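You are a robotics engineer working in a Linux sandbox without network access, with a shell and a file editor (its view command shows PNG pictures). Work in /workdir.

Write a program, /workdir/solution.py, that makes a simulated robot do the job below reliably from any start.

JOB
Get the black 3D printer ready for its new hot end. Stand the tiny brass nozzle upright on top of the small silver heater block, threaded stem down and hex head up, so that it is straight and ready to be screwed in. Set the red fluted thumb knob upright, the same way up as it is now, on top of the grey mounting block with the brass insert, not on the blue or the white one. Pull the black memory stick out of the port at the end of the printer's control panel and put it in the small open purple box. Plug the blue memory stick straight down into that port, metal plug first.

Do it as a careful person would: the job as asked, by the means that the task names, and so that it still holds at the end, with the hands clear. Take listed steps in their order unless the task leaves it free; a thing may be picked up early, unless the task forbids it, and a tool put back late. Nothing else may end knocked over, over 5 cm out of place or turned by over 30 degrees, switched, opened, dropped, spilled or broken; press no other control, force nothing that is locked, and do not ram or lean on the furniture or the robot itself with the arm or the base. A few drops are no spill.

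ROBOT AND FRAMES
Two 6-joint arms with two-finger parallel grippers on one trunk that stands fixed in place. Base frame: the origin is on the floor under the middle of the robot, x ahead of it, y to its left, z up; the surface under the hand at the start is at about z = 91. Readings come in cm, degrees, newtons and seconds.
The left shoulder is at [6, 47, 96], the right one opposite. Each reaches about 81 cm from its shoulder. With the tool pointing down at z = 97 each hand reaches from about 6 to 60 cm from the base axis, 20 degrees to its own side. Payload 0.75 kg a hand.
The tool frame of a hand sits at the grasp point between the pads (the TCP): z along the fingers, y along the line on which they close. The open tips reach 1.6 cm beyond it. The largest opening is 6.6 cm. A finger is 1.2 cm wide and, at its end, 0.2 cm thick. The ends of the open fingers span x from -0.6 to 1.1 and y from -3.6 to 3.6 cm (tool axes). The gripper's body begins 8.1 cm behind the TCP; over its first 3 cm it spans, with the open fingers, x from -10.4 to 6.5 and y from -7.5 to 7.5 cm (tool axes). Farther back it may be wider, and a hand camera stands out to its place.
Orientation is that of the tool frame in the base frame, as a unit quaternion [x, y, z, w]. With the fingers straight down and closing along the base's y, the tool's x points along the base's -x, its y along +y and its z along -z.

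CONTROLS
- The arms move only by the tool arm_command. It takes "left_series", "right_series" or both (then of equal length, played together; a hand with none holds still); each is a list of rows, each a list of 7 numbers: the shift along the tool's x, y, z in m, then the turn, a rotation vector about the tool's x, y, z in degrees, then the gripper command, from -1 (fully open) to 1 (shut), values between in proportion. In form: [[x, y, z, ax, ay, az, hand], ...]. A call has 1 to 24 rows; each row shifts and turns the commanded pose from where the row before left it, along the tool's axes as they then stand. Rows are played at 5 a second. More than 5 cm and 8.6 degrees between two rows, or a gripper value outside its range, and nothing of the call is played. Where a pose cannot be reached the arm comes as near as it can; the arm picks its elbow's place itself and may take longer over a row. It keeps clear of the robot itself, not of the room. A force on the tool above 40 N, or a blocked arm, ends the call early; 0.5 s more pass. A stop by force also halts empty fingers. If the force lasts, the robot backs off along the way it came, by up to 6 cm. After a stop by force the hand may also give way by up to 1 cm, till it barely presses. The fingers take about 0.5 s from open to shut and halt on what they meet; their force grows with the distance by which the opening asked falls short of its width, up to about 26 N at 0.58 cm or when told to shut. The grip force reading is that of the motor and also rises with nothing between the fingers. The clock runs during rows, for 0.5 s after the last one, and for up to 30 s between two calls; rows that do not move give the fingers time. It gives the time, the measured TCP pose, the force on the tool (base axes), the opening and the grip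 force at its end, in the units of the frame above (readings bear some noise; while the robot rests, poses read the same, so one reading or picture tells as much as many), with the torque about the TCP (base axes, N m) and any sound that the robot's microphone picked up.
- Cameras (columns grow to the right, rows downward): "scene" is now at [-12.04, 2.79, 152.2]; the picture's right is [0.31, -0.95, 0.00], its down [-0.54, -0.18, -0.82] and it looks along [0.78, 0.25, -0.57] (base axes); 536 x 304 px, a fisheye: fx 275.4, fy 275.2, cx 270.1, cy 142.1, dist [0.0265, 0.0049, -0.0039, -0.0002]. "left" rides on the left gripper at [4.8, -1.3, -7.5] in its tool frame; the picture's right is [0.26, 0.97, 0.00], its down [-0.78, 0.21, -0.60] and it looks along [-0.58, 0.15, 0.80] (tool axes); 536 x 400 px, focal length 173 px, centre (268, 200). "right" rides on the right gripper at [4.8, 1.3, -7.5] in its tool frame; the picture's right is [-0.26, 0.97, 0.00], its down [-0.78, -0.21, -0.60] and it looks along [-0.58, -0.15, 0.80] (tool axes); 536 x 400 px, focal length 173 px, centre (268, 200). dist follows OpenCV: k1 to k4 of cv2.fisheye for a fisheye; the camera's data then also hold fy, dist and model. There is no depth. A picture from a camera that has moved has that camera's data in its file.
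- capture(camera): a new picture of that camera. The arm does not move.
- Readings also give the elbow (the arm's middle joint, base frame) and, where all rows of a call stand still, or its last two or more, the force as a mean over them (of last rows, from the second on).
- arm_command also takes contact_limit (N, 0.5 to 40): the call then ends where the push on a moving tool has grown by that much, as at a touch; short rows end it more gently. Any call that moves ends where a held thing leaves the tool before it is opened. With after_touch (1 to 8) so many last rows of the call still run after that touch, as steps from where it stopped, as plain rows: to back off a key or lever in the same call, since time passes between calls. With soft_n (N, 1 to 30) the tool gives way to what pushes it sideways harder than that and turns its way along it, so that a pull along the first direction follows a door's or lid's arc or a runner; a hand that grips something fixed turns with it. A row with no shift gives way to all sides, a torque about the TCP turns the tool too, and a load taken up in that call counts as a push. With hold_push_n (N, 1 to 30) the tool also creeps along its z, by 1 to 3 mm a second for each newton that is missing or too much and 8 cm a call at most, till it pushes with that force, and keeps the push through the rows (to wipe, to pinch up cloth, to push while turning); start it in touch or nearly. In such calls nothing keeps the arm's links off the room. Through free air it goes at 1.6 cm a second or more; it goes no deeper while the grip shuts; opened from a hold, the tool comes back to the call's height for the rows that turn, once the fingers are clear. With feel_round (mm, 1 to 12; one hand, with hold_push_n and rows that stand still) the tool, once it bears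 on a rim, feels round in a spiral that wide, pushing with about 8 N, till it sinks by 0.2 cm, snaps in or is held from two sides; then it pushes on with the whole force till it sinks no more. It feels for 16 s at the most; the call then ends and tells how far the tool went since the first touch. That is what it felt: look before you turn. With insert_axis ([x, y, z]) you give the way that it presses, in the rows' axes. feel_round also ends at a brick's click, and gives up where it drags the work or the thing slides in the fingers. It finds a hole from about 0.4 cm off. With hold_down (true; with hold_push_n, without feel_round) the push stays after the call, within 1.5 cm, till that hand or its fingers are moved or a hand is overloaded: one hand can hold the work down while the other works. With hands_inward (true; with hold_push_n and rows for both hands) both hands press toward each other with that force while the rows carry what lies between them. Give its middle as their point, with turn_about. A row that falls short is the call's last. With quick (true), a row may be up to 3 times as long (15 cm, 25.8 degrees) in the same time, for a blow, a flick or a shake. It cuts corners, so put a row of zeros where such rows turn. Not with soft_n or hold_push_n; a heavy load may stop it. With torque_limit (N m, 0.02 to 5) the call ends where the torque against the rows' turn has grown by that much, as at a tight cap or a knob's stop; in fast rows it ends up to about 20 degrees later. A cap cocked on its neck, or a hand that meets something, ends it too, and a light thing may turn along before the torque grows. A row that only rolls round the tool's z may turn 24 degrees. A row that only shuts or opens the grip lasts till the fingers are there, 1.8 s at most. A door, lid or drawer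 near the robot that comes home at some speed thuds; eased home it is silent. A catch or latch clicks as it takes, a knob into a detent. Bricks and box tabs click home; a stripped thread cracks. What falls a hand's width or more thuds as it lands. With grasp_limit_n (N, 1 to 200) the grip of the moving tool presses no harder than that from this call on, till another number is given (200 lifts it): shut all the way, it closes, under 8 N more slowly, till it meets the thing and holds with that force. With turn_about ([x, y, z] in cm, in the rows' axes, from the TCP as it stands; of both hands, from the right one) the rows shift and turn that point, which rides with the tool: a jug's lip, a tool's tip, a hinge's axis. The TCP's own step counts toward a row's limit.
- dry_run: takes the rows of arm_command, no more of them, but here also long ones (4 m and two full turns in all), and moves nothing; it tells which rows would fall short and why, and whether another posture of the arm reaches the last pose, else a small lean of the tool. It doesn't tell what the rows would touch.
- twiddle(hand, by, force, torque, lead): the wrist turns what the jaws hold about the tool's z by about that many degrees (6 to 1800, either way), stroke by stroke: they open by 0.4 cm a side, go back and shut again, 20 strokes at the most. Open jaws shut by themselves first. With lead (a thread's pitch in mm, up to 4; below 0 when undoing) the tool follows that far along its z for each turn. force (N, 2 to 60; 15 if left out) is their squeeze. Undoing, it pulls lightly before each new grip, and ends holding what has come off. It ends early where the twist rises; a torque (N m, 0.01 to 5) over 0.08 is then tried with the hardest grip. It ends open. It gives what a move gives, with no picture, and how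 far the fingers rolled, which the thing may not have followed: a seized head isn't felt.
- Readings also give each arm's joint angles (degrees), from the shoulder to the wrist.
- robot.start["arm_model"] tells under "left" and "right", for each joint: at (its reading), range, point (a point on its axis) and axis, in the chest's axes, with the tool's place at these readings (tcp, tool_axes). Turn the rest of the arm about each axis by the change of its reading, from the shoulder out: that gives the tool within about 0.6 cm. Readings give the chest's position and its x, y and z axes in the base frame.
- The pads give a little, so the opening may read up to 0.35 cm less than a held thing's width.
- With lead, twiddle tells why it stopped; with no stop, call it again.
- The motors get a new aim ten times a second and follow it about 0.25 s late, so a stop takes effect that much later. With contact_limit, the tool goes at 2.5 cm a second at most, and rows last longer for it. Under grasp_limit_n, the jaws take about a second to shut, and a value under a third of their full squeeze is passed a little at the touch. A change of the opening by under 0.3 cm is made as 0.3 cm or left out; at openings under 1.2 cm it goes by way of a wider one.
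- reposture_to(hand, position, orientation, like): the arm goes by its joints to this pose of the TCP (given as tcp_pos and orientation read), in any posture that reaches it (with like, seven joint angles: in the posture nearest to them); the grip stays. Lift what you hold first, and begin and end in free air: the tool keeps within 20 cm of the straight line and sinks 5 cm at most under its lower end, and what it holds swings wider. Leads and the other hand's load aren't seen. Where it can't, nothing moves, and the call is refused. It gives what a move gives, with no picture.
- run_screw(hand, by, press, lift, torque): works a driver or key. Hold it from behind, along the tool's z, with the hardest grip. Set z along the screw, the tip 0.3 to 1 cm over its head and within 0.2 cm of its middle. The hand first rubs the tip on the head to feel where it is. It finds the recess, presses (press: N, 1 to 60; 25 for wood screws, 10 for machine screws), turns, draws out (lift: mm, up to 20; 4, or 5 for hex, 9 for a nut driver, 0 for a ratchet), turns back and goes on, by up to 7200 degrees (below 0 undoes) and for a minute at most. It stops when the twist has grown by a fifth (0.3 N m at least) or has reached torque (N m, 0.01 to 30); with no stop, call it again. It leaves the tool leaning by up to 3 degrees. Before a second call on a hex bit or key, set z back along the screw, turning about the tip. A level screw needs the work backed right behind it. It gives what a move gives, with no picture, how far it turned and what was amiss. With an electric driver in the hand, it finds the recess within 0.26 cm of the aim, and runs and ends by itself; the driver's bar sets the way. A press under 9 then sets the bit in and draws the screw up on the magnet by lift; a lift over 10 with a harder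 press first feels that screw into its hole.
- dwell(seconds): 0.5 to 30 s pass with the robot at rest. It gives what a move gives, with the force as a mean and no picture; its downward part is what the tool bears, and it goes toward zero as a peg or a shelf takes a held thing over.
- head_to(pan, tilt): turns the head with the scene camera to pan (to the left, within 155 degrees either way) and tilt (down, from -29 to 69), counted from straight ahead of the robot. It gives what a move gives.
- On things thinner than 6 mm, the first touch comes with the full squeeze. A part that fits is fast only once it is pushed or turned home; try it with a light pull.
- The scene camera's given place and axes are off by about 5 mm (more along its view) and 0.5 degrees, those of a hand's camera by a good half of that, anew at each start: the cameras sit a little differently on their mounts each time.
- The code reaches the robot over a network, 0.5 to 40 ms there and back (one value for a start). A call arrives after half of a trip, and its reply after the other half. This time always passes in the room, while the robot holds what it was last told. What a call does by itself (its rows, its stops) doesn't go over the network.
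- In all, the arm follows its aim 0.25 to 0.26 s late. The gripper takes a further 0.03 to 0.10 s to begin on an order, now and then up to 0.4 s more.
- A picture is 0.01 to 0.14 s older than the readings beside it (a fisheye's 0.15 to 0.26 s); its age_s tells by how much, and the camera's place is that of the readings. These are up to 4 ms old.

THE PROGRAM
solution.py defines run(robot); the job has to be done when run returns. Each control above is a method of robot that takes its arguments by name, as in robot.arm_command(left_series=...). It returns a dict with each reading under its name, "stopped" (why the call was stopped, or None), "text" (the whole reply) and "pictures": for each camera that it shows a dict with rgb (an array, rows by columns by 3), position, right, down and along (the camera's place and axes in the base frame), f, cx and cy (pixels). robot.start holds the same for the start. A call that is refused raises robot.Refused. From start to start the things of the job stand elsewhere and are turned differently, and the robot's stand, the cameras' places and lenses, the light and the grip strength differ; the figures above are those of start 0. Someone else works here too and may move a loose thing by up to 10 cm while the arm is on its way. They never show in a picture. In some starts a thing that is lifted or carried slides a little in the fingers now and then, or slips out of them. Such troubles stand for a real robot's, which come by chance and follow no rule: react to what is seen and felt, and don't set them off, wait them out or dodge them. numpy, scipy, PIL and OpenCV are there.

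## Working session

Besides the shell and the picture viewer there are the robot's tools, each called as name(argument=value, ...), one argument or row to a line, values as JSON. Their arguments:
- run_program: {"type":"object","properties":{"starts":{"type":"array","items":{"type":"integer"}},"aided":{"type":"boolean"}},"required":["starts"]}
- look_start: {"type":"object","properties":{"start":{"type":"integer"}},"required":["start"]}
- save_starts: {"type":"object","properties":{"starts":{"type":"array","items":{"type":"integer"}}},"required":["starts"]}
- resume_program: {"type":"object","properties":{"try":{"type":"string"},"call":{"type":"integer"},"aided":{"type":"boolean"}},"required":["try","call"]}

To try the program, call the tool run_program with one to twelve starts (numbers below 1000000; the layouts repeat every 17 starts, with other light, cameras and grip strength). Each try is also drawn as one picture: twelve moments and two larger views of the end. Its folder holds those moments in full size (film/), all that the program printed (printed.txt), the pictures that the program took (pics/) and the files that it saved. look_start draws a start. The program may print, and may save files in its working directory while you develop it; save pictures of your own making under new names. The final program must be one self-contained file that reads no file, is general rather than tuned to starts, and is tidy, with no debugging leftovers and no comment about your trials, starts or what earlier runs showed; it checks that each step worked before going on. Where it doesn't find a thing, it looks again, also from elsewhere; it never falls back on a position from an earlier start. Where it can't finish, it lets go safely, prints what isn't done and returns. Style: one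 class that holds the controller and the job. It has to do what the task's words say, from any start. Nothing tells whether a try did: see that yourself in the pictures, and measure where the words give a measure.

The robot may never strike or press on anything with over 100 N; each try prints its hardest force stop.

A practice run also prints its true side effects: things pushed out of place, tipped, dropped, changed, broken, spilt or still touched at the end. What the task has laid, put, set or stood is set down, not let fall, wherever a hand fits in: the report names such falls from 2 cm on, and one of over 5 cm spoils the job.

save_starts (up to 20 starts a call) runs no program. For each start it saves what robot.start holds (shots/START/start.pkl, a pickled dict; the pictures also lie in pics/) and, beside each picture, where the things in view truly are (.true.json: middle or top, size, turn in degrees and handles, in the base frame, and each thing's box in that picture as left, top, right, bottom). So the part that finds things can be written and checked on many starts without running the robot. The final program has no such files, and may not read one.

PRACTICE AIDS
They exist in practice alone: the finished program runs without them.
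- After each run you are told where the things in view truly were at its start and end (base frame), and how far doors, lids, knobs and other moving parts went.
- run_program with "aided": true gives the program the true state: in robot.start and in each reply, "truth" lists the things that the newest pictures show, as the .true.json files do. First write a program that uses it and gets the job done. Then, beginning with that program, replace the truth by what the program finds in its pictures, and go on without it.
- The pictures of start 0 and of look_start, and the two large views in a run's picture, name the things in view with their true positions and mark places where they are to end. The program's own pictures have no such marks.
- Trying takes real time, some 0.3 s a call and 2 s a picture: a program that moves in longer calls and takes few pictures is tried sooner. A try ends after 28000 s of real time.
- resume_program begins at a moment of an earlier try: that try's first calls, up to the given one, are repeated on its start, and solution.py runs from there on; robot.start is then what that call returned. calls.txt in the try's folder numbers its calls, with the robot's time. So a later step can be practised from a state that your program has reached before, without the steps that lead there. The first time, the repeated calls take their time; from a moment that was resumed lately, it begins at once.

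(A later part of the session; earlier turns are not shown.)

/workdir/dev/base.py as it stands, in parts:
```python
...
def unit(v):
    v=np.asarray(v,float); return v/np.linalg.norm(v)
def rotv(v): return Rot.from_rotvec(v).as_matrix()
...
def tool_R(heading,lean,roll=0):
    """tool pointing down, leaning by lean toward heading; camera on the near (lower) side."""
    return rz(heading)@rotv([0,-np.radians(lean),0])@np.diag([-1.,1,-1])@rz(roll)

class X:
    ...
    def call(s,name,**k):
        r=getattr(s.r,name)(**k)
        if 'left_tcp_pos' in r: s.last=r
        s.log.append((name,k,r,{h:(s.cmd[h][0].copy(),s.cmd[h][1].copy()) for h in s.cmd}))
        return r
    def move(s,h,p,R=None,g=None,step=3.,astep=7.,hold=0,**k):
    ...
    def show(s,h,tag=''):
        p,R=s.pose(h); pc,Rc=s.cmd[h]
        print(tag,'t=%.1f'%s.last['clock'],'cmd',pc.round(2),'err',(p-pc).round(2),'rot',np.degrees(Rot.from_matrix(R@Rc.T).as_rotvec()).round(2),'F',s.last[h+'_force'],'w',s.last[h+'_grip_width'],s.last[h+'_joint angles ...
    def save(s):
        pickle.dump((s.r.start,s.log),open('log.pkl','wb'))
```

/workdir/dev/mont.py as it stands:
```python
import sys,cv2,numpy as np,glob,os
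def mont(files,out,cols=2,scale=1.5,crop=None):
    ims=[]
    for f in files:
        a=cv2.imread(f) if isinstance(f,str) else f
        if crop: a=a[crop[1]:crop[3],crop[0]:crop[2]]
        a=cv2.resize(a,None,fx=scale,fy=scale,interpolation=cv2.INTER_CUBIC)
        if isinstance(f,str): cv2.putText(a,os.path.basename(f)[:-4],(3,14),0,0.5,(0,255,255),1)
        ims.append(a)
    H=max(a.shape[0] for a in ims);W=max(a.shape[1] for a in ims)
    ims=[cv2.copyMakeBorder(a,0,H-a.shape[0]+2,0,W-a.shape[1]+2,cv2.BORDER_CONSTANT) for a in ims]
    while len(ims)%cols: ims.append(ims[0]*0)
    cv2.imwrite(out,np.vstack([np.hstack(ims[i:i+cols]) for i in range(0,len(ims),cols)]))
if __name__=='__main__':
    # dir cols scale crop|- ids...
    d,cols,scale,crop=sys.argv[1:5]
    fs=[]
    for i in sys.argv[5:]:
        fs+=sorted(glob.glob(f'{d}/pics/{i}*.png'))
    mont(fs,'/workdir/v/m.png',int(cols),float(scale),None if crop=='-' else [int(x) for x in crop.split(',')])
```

View /workdir/v/m.png

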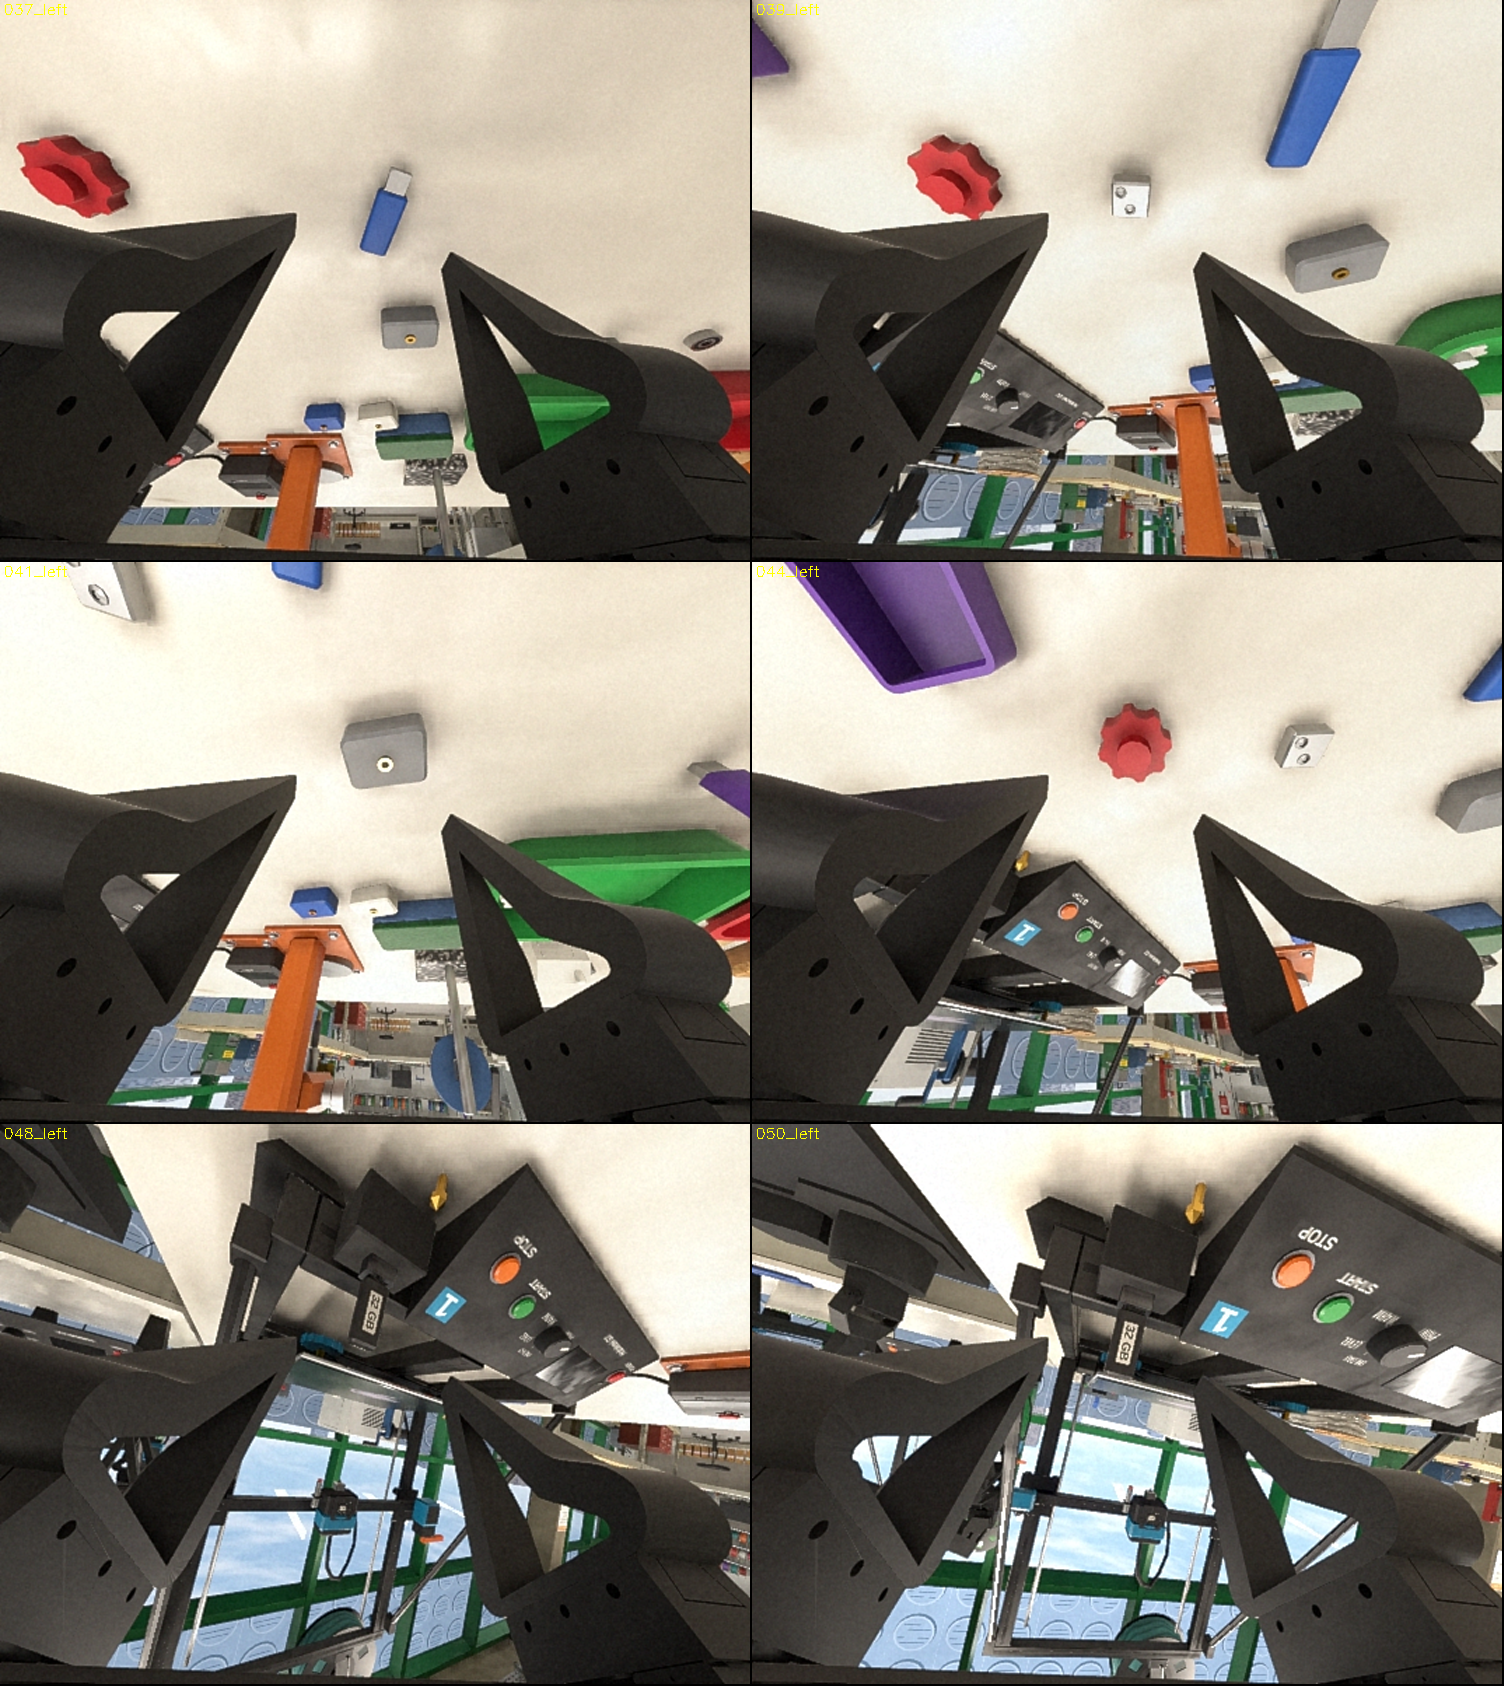

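```bash
cd /workdir; python3 - <<'E'
import sys; sys.path.insert(0,'dev')
from mont import *
d='runs/002_start0/pics/'
def c(n,x,y,r): 
    a=cv2.imread(d+n+'_left.png'); a=cv2.copyMakeBorder(a,100,100,100,100,0)[y+100-r:y+100+r,x+100-r:x+100+r]
    a=(255*(a/255.)**0.6).astype(np.uint8) if n in('048','050') else a
    return cv2.resize(a,(480,480),interpolation=cv2.INTER_CUBIC)[::-1,::-1]
mont([c('039',270,140,30),c('044',395,132,30),c('044',272,130,40),c('048',290,90,80),c('050',285,105,80),c('050',318,60,25)],'v/m.png',3,1)
E
```

```text
(no output)
```

View /workdir/v/m.png

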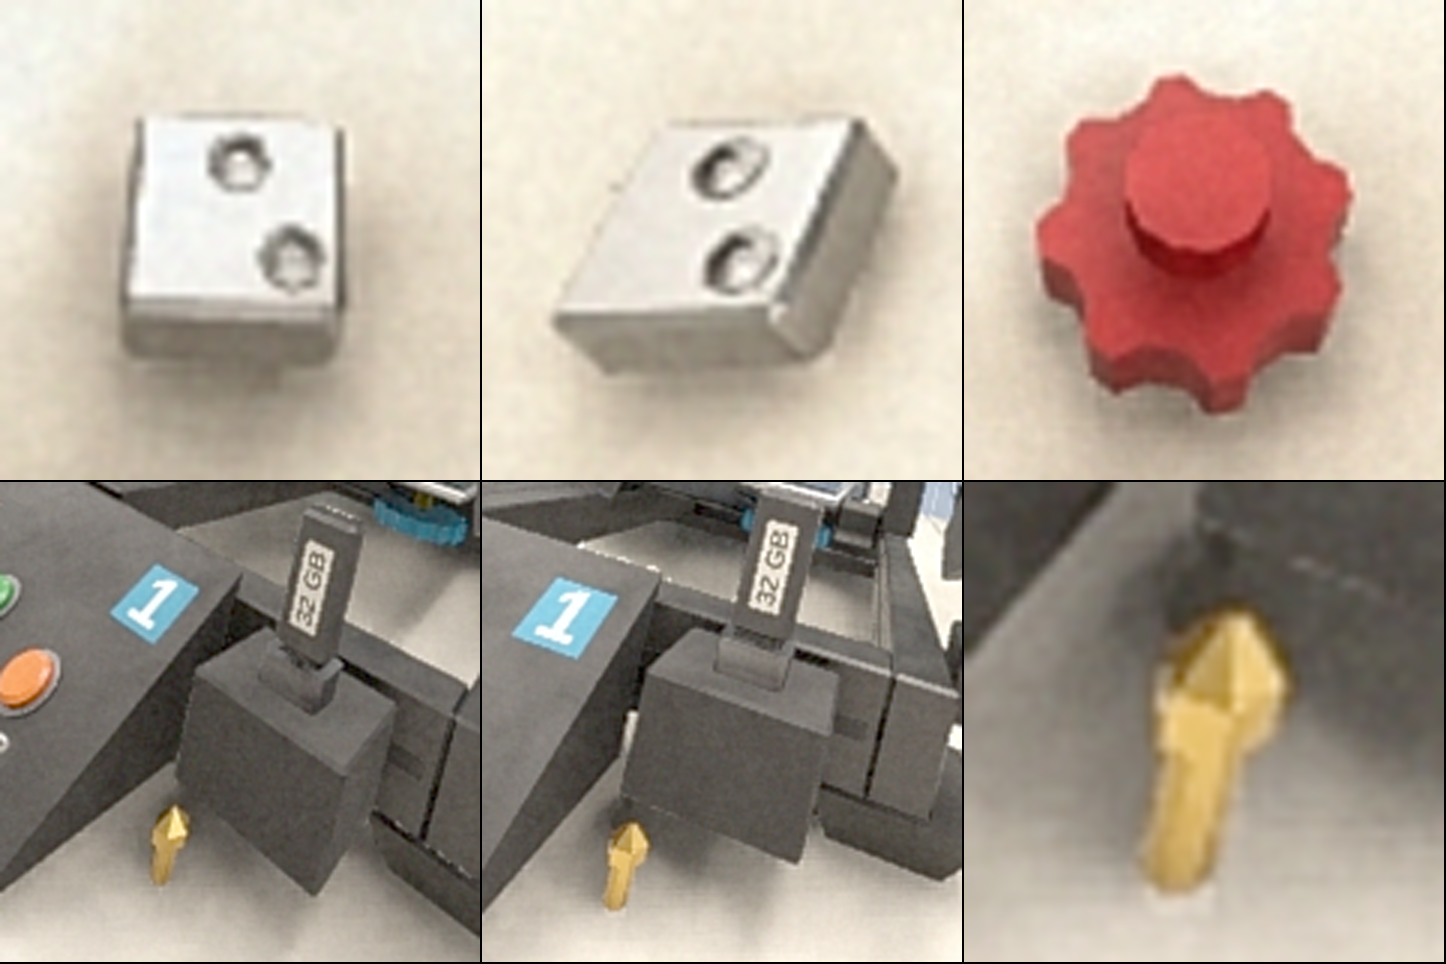

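```bash
cd /workdir; cat > dev/chk.py <<'E'
import sys,pickle,numpy as np
from scipy.spatial.transform import Rotation as Rot
from scipy.optimize import least_squares
st,log=pickle.load(open(sys.argv[1]+'/log.pkl','rb'))
def cam(p): return np.array(p['position']),np.array([p['right'],p['down'],p['along']]).T
last=st
for name,k,r,cmd in log:
    if name!='capture': last=r; continue
    c=k['camera']
    if c=='scene': continue
    p=r['pictures'][c]; C,R=cam(p)
    tr=r['truth']
    if isinstance(tr,dict): tr=tr.get('things',tr)
    print(c,last[c+'_tcp_pos'],p['age_s'])
    for t in tr:
        if 'box' in t and 'size' in t and 'centre' in t:
            b=t['box']; b=b[c] if isinstance(b,dict) else b
            q=R.T@(np.array(t['centre'])-C); u=q[:2]/q[2]*p['f']+[p['cx'],p['cy']]
            print('   ',t['name'],b,((b[0]+b[2])/2-u[0]).round(1),((b[1]+b[3])/2-u[1]).round(1))
E
python3 - <<'E'
import pickle
st,log=pickle.load(open('/workdir/runs/002_start0/log.pkl','rb'))
r=log[-2][2]; print(r['taken'], {k:v for k,v in r['pictures']['left'].items() if k!='rgb'}); print(r['truth'][:3])
E
python3 dev/chk.py runs/002_start0 | head -50
```

```text
 {'position': array([ 44.43,   4.97, 103.48]), 'right': array([ 0.966 ,  0.1549, -0.2072]), 'down': array([0.2028, 0.0441, 0.9782]), 'along': array([ 0.1607, -0.987 ,  0.0112]), 'f': 173.2, 'cx': 268.0, 'cy': 200.0, 'age_s': 0.025}
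[{'name': 'brass nozzle', 'centre': [47.7, -7.4, 92.0], 'size': [1.0, 0.8, 2.0], 'yaw': -176.0, 'tilt': 0, 'foot_top_z': [91.0, 93.0]}, {'name': 'heater block', 'centre': [46.8, 13.8, 91.5], 'size': [2.0, 2.0, 1.1], 'yaw': 157.0, 'tilt': 0, 'foot_top_z': [91.0, 92.1]}, {'name': 'red fluted knob', 'centre': [42.8, 5.7, 92.0], 'size': [3.9, 3.9, 2.0], 'yaw': -165.0, 'tilt': 0, 'foot_top_z': [91.0, 93.0]}]
left [44.71, 21.9, 104.4] 0.023
left [45.07, 21.68, 97.59] 0.048
left [46.95, 13.99, 97.12] 0.028
left [54.8, 23.74, 98.3] 0.018
left [43.06, 5.71, 98.19] 0.029
left [44.15, -0.08, 105.65] 0.019
left [44.8, -4.36, 105.06] 0.033
left [45.72, -3.89, 103.18] 0.025
```

```bash
cd /workdir; cat >> dev/base.py <<'E'

class Arm:
    IDX=[0,1,3,4,5,6]
    def __init__(s,start,h):
        m=start['arm_model'][h]; c=np.array(start['chest position'])
        s.q0=np.radians(np.array(m['at'])[s.IDX]); s.lim=np.radians(np.array(m['range'])[s.IDX])
        s.pt=np.array(m['point'])[s.IDX]+c; s.ax=np.array([unit(a) for a in np.array(m['axis'])[s.IDX]])
        s.p0=np.array(m['tcp'])+c; u,_,v=np.linalg.svd(np.array(m['tool_axes']).T); s.R0=u@v
    def fk(s,q,full=False):
        R=np.eye(3);t=np.zeros(3);P=[];A=[]
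        for i in range(6):
            P.append(R@s.pt[i]+t);A.append(R@s.ax[i])
            Ri=rotv(s.ax[i]*(q[i]-s.q0[i])); t=t+R@(s.pt[i]-Ri@s.pt[i]); R=R@Ri
        p=R@s.p0+t
        if full: return p,R@s.R0,np.array(P),np.array(A)
        return p,R@s.R0
    def ik(s,p,R,q):
        q=np.array(q)
        for it in range(60):
            pp,RR,P,A=s.fk(q,True)
            e=np.r_[p-pp,20*Rot.from_matrix(R@RR.T).as_rotvec()]
            if np.abs(e).max()<1e-4: return q
            J=np.vstack([np.cross(A,pp-P).T,20*A.T])
            d=np.linalg.solve(J.T@J+0.01*np.eye(6),J.T@e); d*=min(1,0.3/np.abs(d).max())
            q=np.clip(q+d,s.lim[:,0],s.lim[:,1])
        return None
def joints(r,h): return np.radians(np.array(r[h+'_joint angles'])[Arm.IDX])
E
cat > dev/e2.py <<'E'
def run(robot):
    x=X(robot)
    x.call('head_to',pan=10,tilt=42)
    x.move('right',(28,-15,117)); 
    x.move('right',(33,-8,105),tool_R(90,50),hold=2); x.show('right')
    x.move('left',(33,30,115))
    x.move('left',(33,11,101),tool_R(0,0),hold=2); x.show('left')
    for roll in (0,45,90,135,180):
        x.move('left',(33,11,101),tool_R(0,0,roll),hold=2); x.show('left')
        x.call('capture',camera='right'); x.call('capture',camera='scene')
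    x.move('left',(33,11,101),tool_R(0,0,0),hold=2)
    for g in (-1,-0.5,0,0.25,0.5,0.75,0.9,1):
        x.move('left',(33,11,101),g=g,hold=5); x.show('left',g); print(x.last['left_finger_force'])
        x.call('capture',camera='left')
        if g in(0,1): x.call('capture',camera='right')
    x.move('left',(33,3,101),tool_R(0,0,0),hold=2); x.show('left')
    x.call('capture',camera='right')
    x.move('left',(33,6,101),tool_R(0,0,90),hold=2); x.show('left')
    x.call('capture',camera='right')
    x.save()
E
cat dev/base.py dev/e2.py > solution.py; python3 - <<'E'
import sys; sys.path.insert(0,'/workdir/dev')
from base import *
st=pickle.load(open('/workdir/shots/5/start.pkl','rb'))
for h,p,R in [('right',(33,-8,105),tool_R(90,50)),('left',(33,11,101),tool_R(0,0,0)),('left',(33,11,101),tool_R(0,0,90)),('left',(33,3,101),tool_R(0,0,0))]:
    a=Arm(st,h); q=a.ik(np.array(p),R,a.q0); print(h,np.degrees(q).round())
a=Arm(st,'left'); print(a.pt,a.ax,a.p0, np.degrees(a.q0))
E
```

```text
right [ 41.   2. 103.  50.  49. -74.]
left [53. 18. 75.  0. 87. 53.]
left [ 53.  18.  75.  -0.  87. -37.]
left [58. 34. 49.  0. 97. 58.]
[[  6.02  46.99  91.19]
 [  6.02  46.99  96.  ]
 [  1.94  46.99 126.31]
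 [ 20.76  46.97 133.08]
 [ 30.17  46.97 136.46]
 [ 30.12  46.98 125.99]] [[ 0.00000000e+00  0.00000000e+00 -1.00000000e+00]
 [ 9.99999500e-04  9.99999500e-01  0.00000000e+00]
 [ 9.99999500e-04  9.99999500e-01  0.00000000e+00]
 [-9.41033459e-01  1.00003556e-03 -3.38312029e-01]
 [ 4.99999375e-04  9.99998750e-01  1.49999813e-03]
 [ 4.89993566e-03 -1.49998031e-03  9.99986870e-01]] [ 30.08  47.   116.49] [ 6.0000e-02 -1.8900e+01  8.9120e+01 -9.0000e-02  1.1006e+02  1.5000e-01]
```

run_program(
  starts=[5],
)

```text
start 5: the program ran to its end; ended at 48 s after 44 calls; force stops 0; side effects: none; picture: runs/003_start5/film.png
truly, at the start (base frame, cm): brass nozzle middle [36.0, -14.8, 92.0], turned -170.0 degrees; heater block middle [65.9, -27.0, 91.5], turned -36.0 degrees; red fluted knob middle [40.5, -5.3, 92.0], turned 122.0 degrees; grey mounting block middle [64.0, -11.1, 92.0], turned -99.0 degrees; black memory stick middle [51.0, -34.6, 99.1], turned -180.0 degrees; purple project box middle [39.4, -34.7, 92.3], turned 54.0 degrees; blue memory stick middle [50.4, -2.9, 91.4], turned 70.0 degrees; printer one stick port top [51.0, -34.6, 96.5], turned -180.0 degrees; printer one front right levelling wheel middle [53.2, -50.3, 98.0], turned to 0.0 degrees (shut -180.0, open 180.0); orange gearbox gear middle [63.0, 50.0, 91.6], turned 90.0 degrees; blue gearbox gear middle [63.0, 58.0, 91.6], turned 90.0 degrees
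truly, at the end (base frame, cm): heater block middle [65.9, -27.0, 91.5], turned -36.0 degrees; red fluted knob middle [40.5, -5.3, 92.0], turned 122.0 degrees; grey mounting block middle [64.0, -11.1, 92.0], turned -99.0 degrees; purple project box middle [39.4, -34.7, 92.3], turned 54.0 degrees; blue memory stick middle [50.4, -2.9, 91.4], turned 70.0 degrees; printer one stick port top [51.0, -34.6, 96.5], turned -180.0 degrees; blank memory stick middle [63.0, 17.0, 93.6], turned 90.0 degrees; ball bearing middle [63.0, 25.0, 91.3], turned 90.0 degrees; passed parts tray middle [74.0, 15.0, 92.7], turned 90.0 degrees; printer one mode dial middle [68.0, -32.1, 95.5], turned to -0.0 degrees (shut 0.0, open 240.0); white fluted knob middle [75.2, 10.4, 92.4], turned 77.0 degrees; white mounting block middle [76.0, -4.0, 92.0], turned 106.0 degrees; blue mounting block middle [76.0, -10.5, 92.0], turned 98.0 degrees
truly, parts that move: printer one front right levelling wheel turns from -180 (shut) to 180 (open) degrees: 0 at the start, 0 to 0 on the way, 0 at the end; printer one mode dial turns from 0 (shut) to 240 (open) degrees: -0 at the start, -0 to -0 on the way, -0 at the end
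r [ 0.19 -0.17  0.51] rot [ 0.3  -0.94 -0.08] F [1.5, 1.8, 7.3] w 6.6 [41.0, 1.4, 0.0, 103.2, 49.6, 48.9, -74.4]
 t=11.1 cmd [ 33.  11. 101.] err [ 0.12  0.03 -0.21] rot [ 0.8   0.23 -0.11] F [-9.7, 14.7, -4.3] w 6.6 [53.1, 18.9, 0.0, 74.4, -0.3, 87.5, 53.0]
 t=12.2 cmd [ 33.  11. 101.] err [ 0.14  0.   -0.19] rot [ 0.69  0.23 -0.11] F [-8.8, 13.0, -2.7] w 6.6 [53.1, 18.9, 0.0, 74.3, -0.3, 87.5, 53.0]
 t=14.5 cmd [ 33.  11. 101.] err [ 0.14 -0.09 -0.29] rot [ 0.64 -0.26  0.59] F [3.8, -4.1, 4.5] w 6.6 [53.4, 18.9, 0.0, 74.5, -0.7, 87.1, 9.0]
 t=16.9 cmd [ 33.  11. 101.] err [ 0.11 -0.03 -0.52] rot [ 0.89 -0.24  0.16] F [-0.8, 2.4, -1.4] w 6.6 [53.3, 18.9, 0.0, 74.9, -0.7, 86.9, -36.6]
 t=19.2 cmd [ 33.  11. 101.] err [ 0.1  -0.02 -0.54] rot [ 0.92 -0.12  0.03] F [1.7, -3.0, 0.7] w 6.6 [53.3, 18.9, 0.0, 74.9, -0.7, 86.9, -81.5]
 t=21.5 cmd [ 33.  11. 101.] err [ 0.09 -0.02 -0.53] rot [ 0.92 -0.11  0.11] F [-2.9, 4.8, -3.7] w 6.6 [53.3, 18.9, 0.0, 74.9, -0.7, 86.9, -126.6]
-1 t=29.9 cmd [ 33.  11. 101.] err [ 0.04 -0.05 -0.46] rot [ 0.92 -0.11 -0.46] F [-2.8, 4.4, -1.7] w 6.6 [53.4, 19.0, 0.0, 74.7, -0.6, 87.1, 52.9]
0.0
-0.5 t=31.8 cmd [ 33.  11. 101.] err [ 0.03 -0.06 -0.46] rot [ 0.92 -0.11 -0.23] F [-1.8, 1.2, -0.6] w 5.01 [53.4, 19.0, 0.0, 74.7, -0.6, 87.1, 53.2]
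0.1
0 t=33.8 cmd [ 33.  11. 101.] err [ 0.03 -0.06 -0.46] rot [ 0.92 -0.11 -0.23] F [-2.3, 2.2, -0.2] w 3.3 [53.4, 19.0, 0.0, 74.7, -0.6, 87.1, 53.2]
0.1
0.25 t=35.5 cmd [ 33.  11. 101.] err [ 0.03 -0.07 -0.46] rot [ 0.92 -0.11 -0.23] F [-1.7, 2.3, -0.9] w 2.49 [53.4, 19.0, 0.0, 74.7, -0.6, 87.1, 53.2]
0.1
0.5 t=37.4 cmd [ 33.  11. 101.] err [ 0.03 -0.07 -0.46] rot [ 0.92 -0.11 -0.23] F [-0.7, 2.9, -0.9] w 1.71 [53.4, 19.0, 0.0, 74.7, -0.6, 87.1, 53.2]
0.0
0.75 t=39.4 cmd [ 33.  11. 101.] err [ 0.02 -0.08 -0.46] rot [ 1.03 -0.11 -0.23] F [-1.6, 1.5, -1.0] w 0.81 [53.4, 19.0, 0.0, 74.7, -0.6, 87.1, 53.2]
0.0
0.9 t=41.5 cmd [ 33.  11. 101.] err [ 0.02 -0.09 -0.46] rot [ 1.03 -0.11 -0.23] F [-2.1, 2.9, -0.2] w 0.39 [53.4, 19.0, 0.0, 74.6, -0.6, 87.1, 53.2]
0.0
1 t=43.2 cmd [ 33.  11. 101.] err [ 0.04 -0.12 -0.46] rot [ 0.92 -0.11 -0.23] F [-4.1, 4.7, -2.0] w 0.0 [53.4, 19.0, 0.0, 74.6, -0.6, 87.1, 53.2]
24.6
 t=44.8 cmd [ 33.   3. 101.] err [ 0.05 -0.1  -0.37] rot [ 0.8  -0.34 -0.34] F [-13.5, 23.2, -8.3] w 0.0 [58.7, 35.1, 0.0, 48.3, -0.6, 97.2, 58.3]
 t=48.3 cmd [ 33.   6. 101.] err [ 0.03 -0.24 -1.87] rot [ 2.19  0.73 -0.  ] F [14.0, -21.0, 5.3] w 0.0 [57.0, 29.9, 0.0, 60.0, -0.6, 92.4, -33.1]
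```

```bash
cd /workdir; ls runs/003_start5/pics/*.png | xargs -n1 basename | tr '\n' ' '; python3 - <<'E'
import sys,glob; sys.path.insert(0,'dev')
from mont import *
fs=sorted(glob.glob('runs/003_start5/pics/*right.png'))
fs=[fs[i] for i in (1,2,3,5,8,9)]
ims=[(255*(cv2.imread(f)/255.)**0.7).astype(np.uint8)[::-1,::-1][80:400,100:440] for f in fs]
mont(ims,'v/m.png',3,1.5)
E
```

```text
000_left.png 000_right.png 000_scene.png 009_right.png 010_scene.png 012_right.png 013_scene.png 015_right.png 016_scene.png 018_right.png 019_scene.png 021_right.png 022_scene.png 027_left.png 029_left.png 032_left.png 033_right.png 035_left.png 037_left.png 040_left.png 042_left.png 044_left.png 045_right.png 048_right.png 050_right.png 
```

View /workdir/v/m.png

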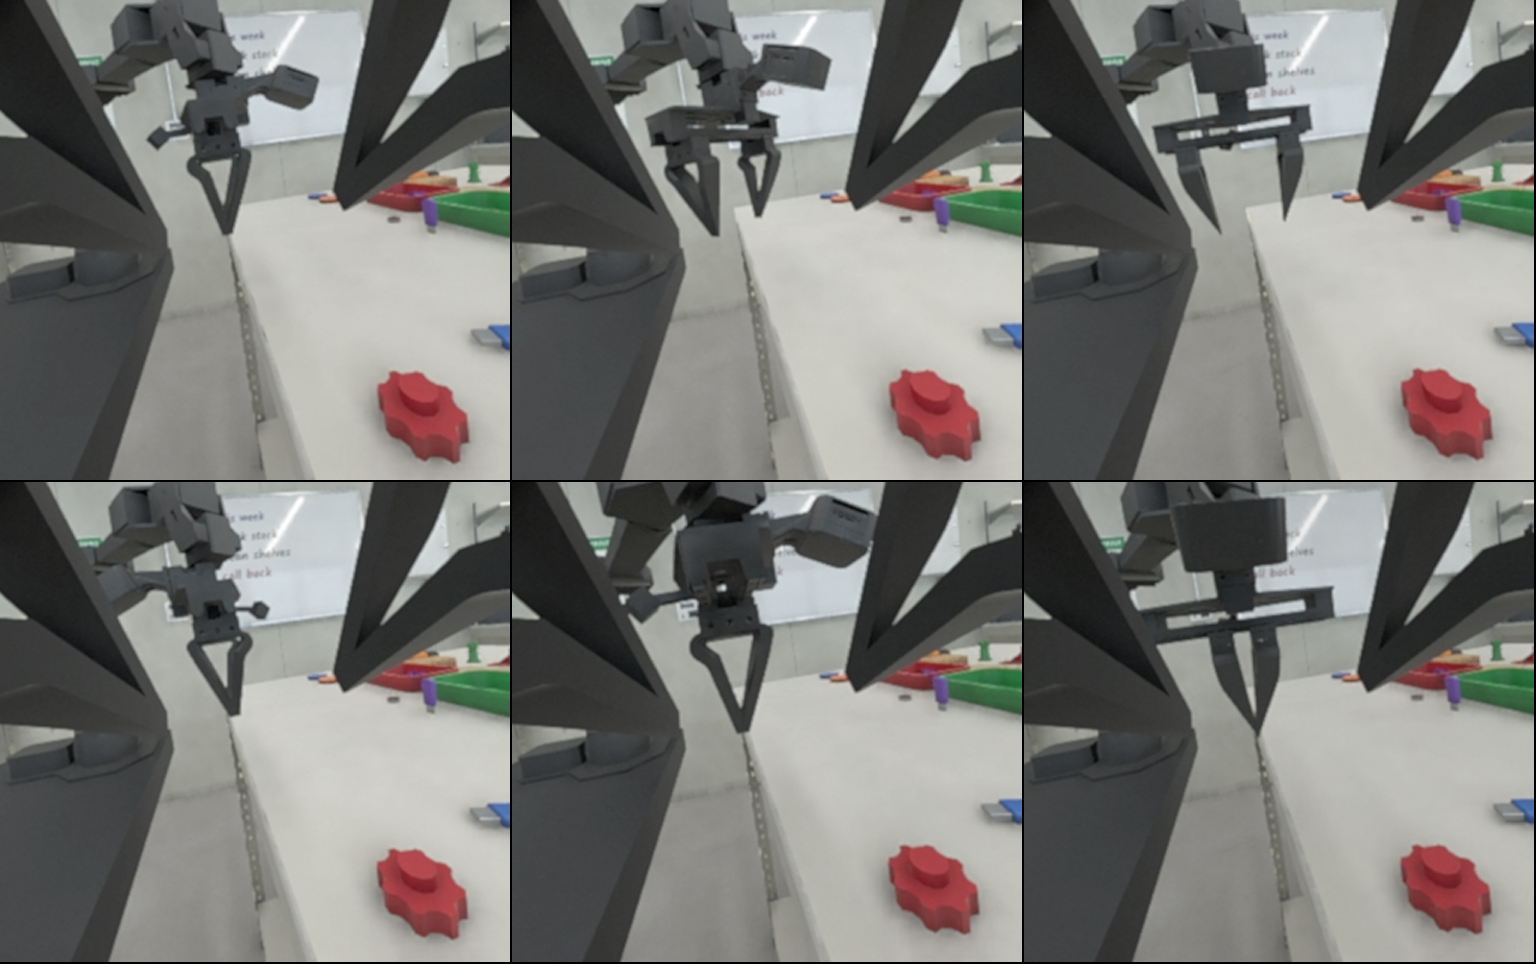

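```bash
cd /workdir; python3 - <<'E'
import sys,glob,json; sys.path.insert(0,'dev')
from mont import *
ims=[]
Cp=np.array([4.8,-1.3,-7.5]);Rc=np.array([[0.26,0.97,0],[-0.78,0.21,-0.6],[-0.58,0.15,0.8]]).T
import pickle
from scipy.spatial.transform import Rotation as Rot
st,log=pickle.load(open('runs/003_start5/log.pkl','rb'))
for h in('left','right'):
    p=st['pictures'][h]; R=Rot.from_quat(st[h+'_orientation']).as_matrix()
    print(h,R.T@(p['position']-st[h+'_tcp_pos']),(R.T@np.array([p['right'],p['down'],p['along']]).T).T.round(4))
for n,w in [('027',6.6),('032',3.3),('037',1.71),('040',.81),('042',.39),('044',0)]:
    a=cv2.imread(f'runs/003_start5/pics/{n}_left.png'); a=(255*(a/255.)**0.5).astype(np.uint8)
    x0,y0=190,130;k=5
    b=cv2.resize(a[y0:y0+110,x0:x0+150],None,fx=k,fy=k,interpolation=cv2.INTER_CUBIC)
    for P in [(0,0,0),(0,w/2,0),(0,-w/2,0),(-.6,w/2,1.6),(.6,w/2,1.6),(-.6,-w/2,1.6),(.6,-w/2,1.6)]:
        q=Rc.T@(np.array(P)-Cp);u=q[:2]/q[2]*173.2+[268,200]
        cv2.circle(b,(int((u[0]-x0)*k),int((u[1]-y0)*k)),2,(0,0,255) if P[2] else (0,255,0),-1)
    ims.append(b)
mont(ims,'v/m.png',2,1)
E
```

```text
left [ 4.87469761 -1.23572753 -7.41307633] [[ 2.554e-01  9.668e-01  8.000e-04]
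 [-7.752e-01  2.054e-01 -5.973e-01]
 [-5.777e-01  1.520e-01  8.020e-01]]
right [ 4.84275237  1.2842861  -7.5488846 ] [[-0.2567  0.9665 -0.0014]
 [-0.7741 -0.2065 -0.5984]
 [-0.5787 -0.1525  0.8012]]
```

View /workdir/v/m.png

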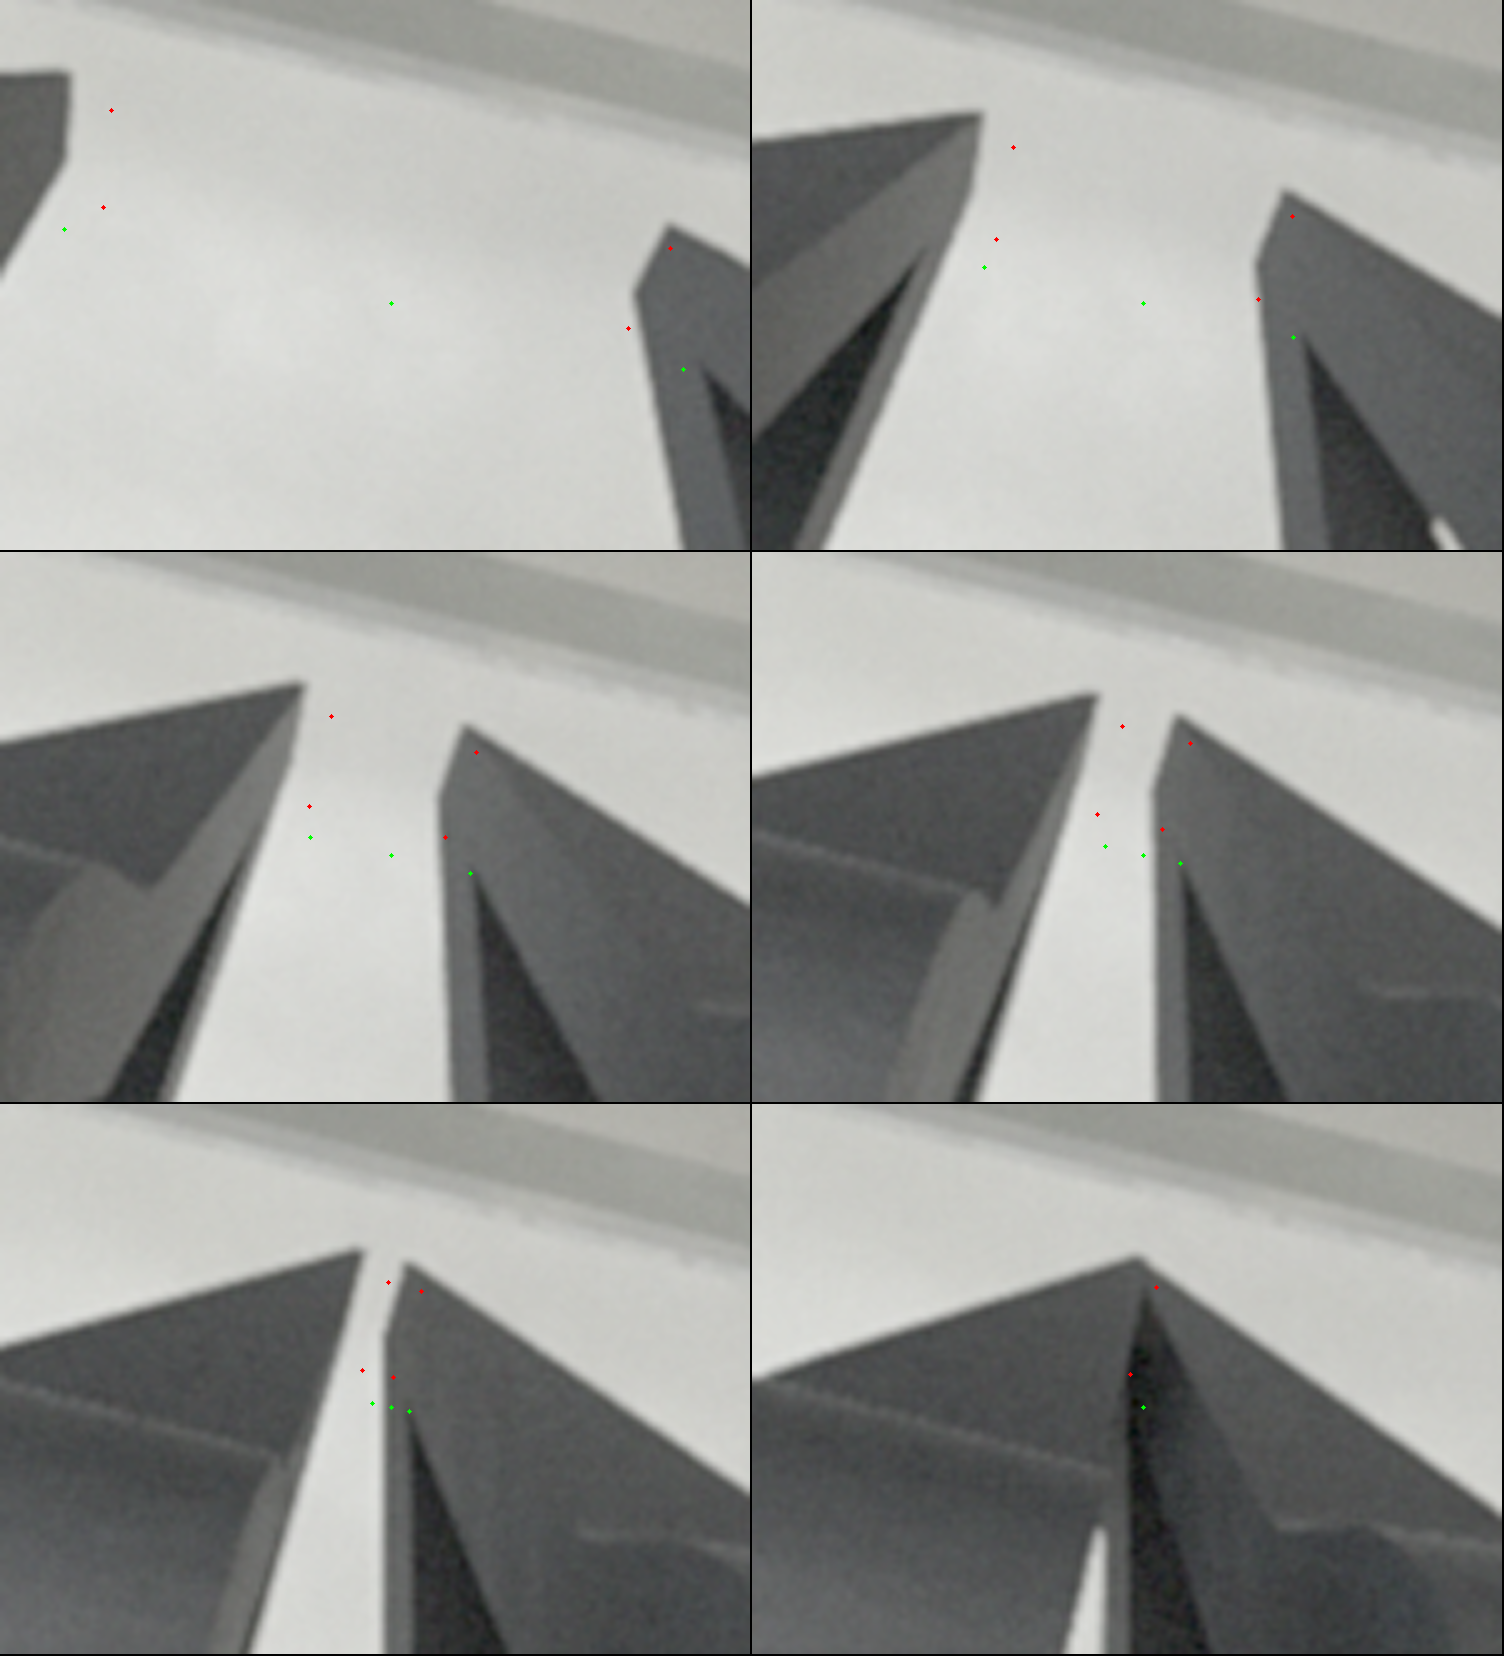

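```bash
cd /workdir; cat > dev/e3.py <<'E'
def run(robot):
    x=X(robot); rng=np.random.default_rng(1)
    port=[t for t in robot.start['truth'] if 'port' in t['name']][0]['top']
    h='left' if port[1]>-20 else 'right'
    a=Arm(robot.start,h); sh=a.pt[1]
    x.call('head_to',pan=0,tilt=42); x.call('capture',camera='scene')
    n=0
    p0=x.cmd[h][0]
    x.move(h,(30,port[1]+18,117))
    while n<48:
        roll=0 if n<30 else 180
        p=np.array([rng.uniform(33,60),port[1]+rng.uniform(14,38),rng.uniform(98,108)])
        rad=np.degrees(np.arctan2(p[1]-sh[1],p[0]-sh[0]))
        ln=rng.uniform(-10,50 if roll==0 else 40); hd=rad+rng.uniform(-50,50)
        if roll==180: hd=rad+np.sign(1)*rng.uniform(15,60)
        R=tool_R(hd,ln,roll)
        if n==30:
            pc=np.array([35,port[1]+25,108.]); rad=np.degrees(np.arctan2(pc[1]-sh[1],pc[0]-sh[0]))
            x.move(h,pc,tool_R(rad,20,0))
            x.move(h,pc,tool_R(rad+30,20,90));x.move(h,pc,tool_R(rad+30,20,180)); x.show(h,'flip'); n+=1; continue
        p0,R0=x.cmd[h]; q=joints(x.last,h); w=Rot.from_matrix(R0.T@R).as_rotvec(); ok=True
        for t in np.linspace(0.1,1,10):
            q=a.ik(p0+(p-p0)*t,R0@rotv(w*t),q)
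            if q is None or q[2]<np.radians(15) or abs(q[4])<np.radians(20) or abs(q[5])>np.radians(172): ok=False;break
        if not ok: continue
        x.move(h,p,R,hold=2); 
        x.log[-1]+=(q,)
        x.call('capture',camera=h); n+=1
    x.save()
E
cat dev/base.py dev/e3.py > solution.py
```

```text
(no output)
```

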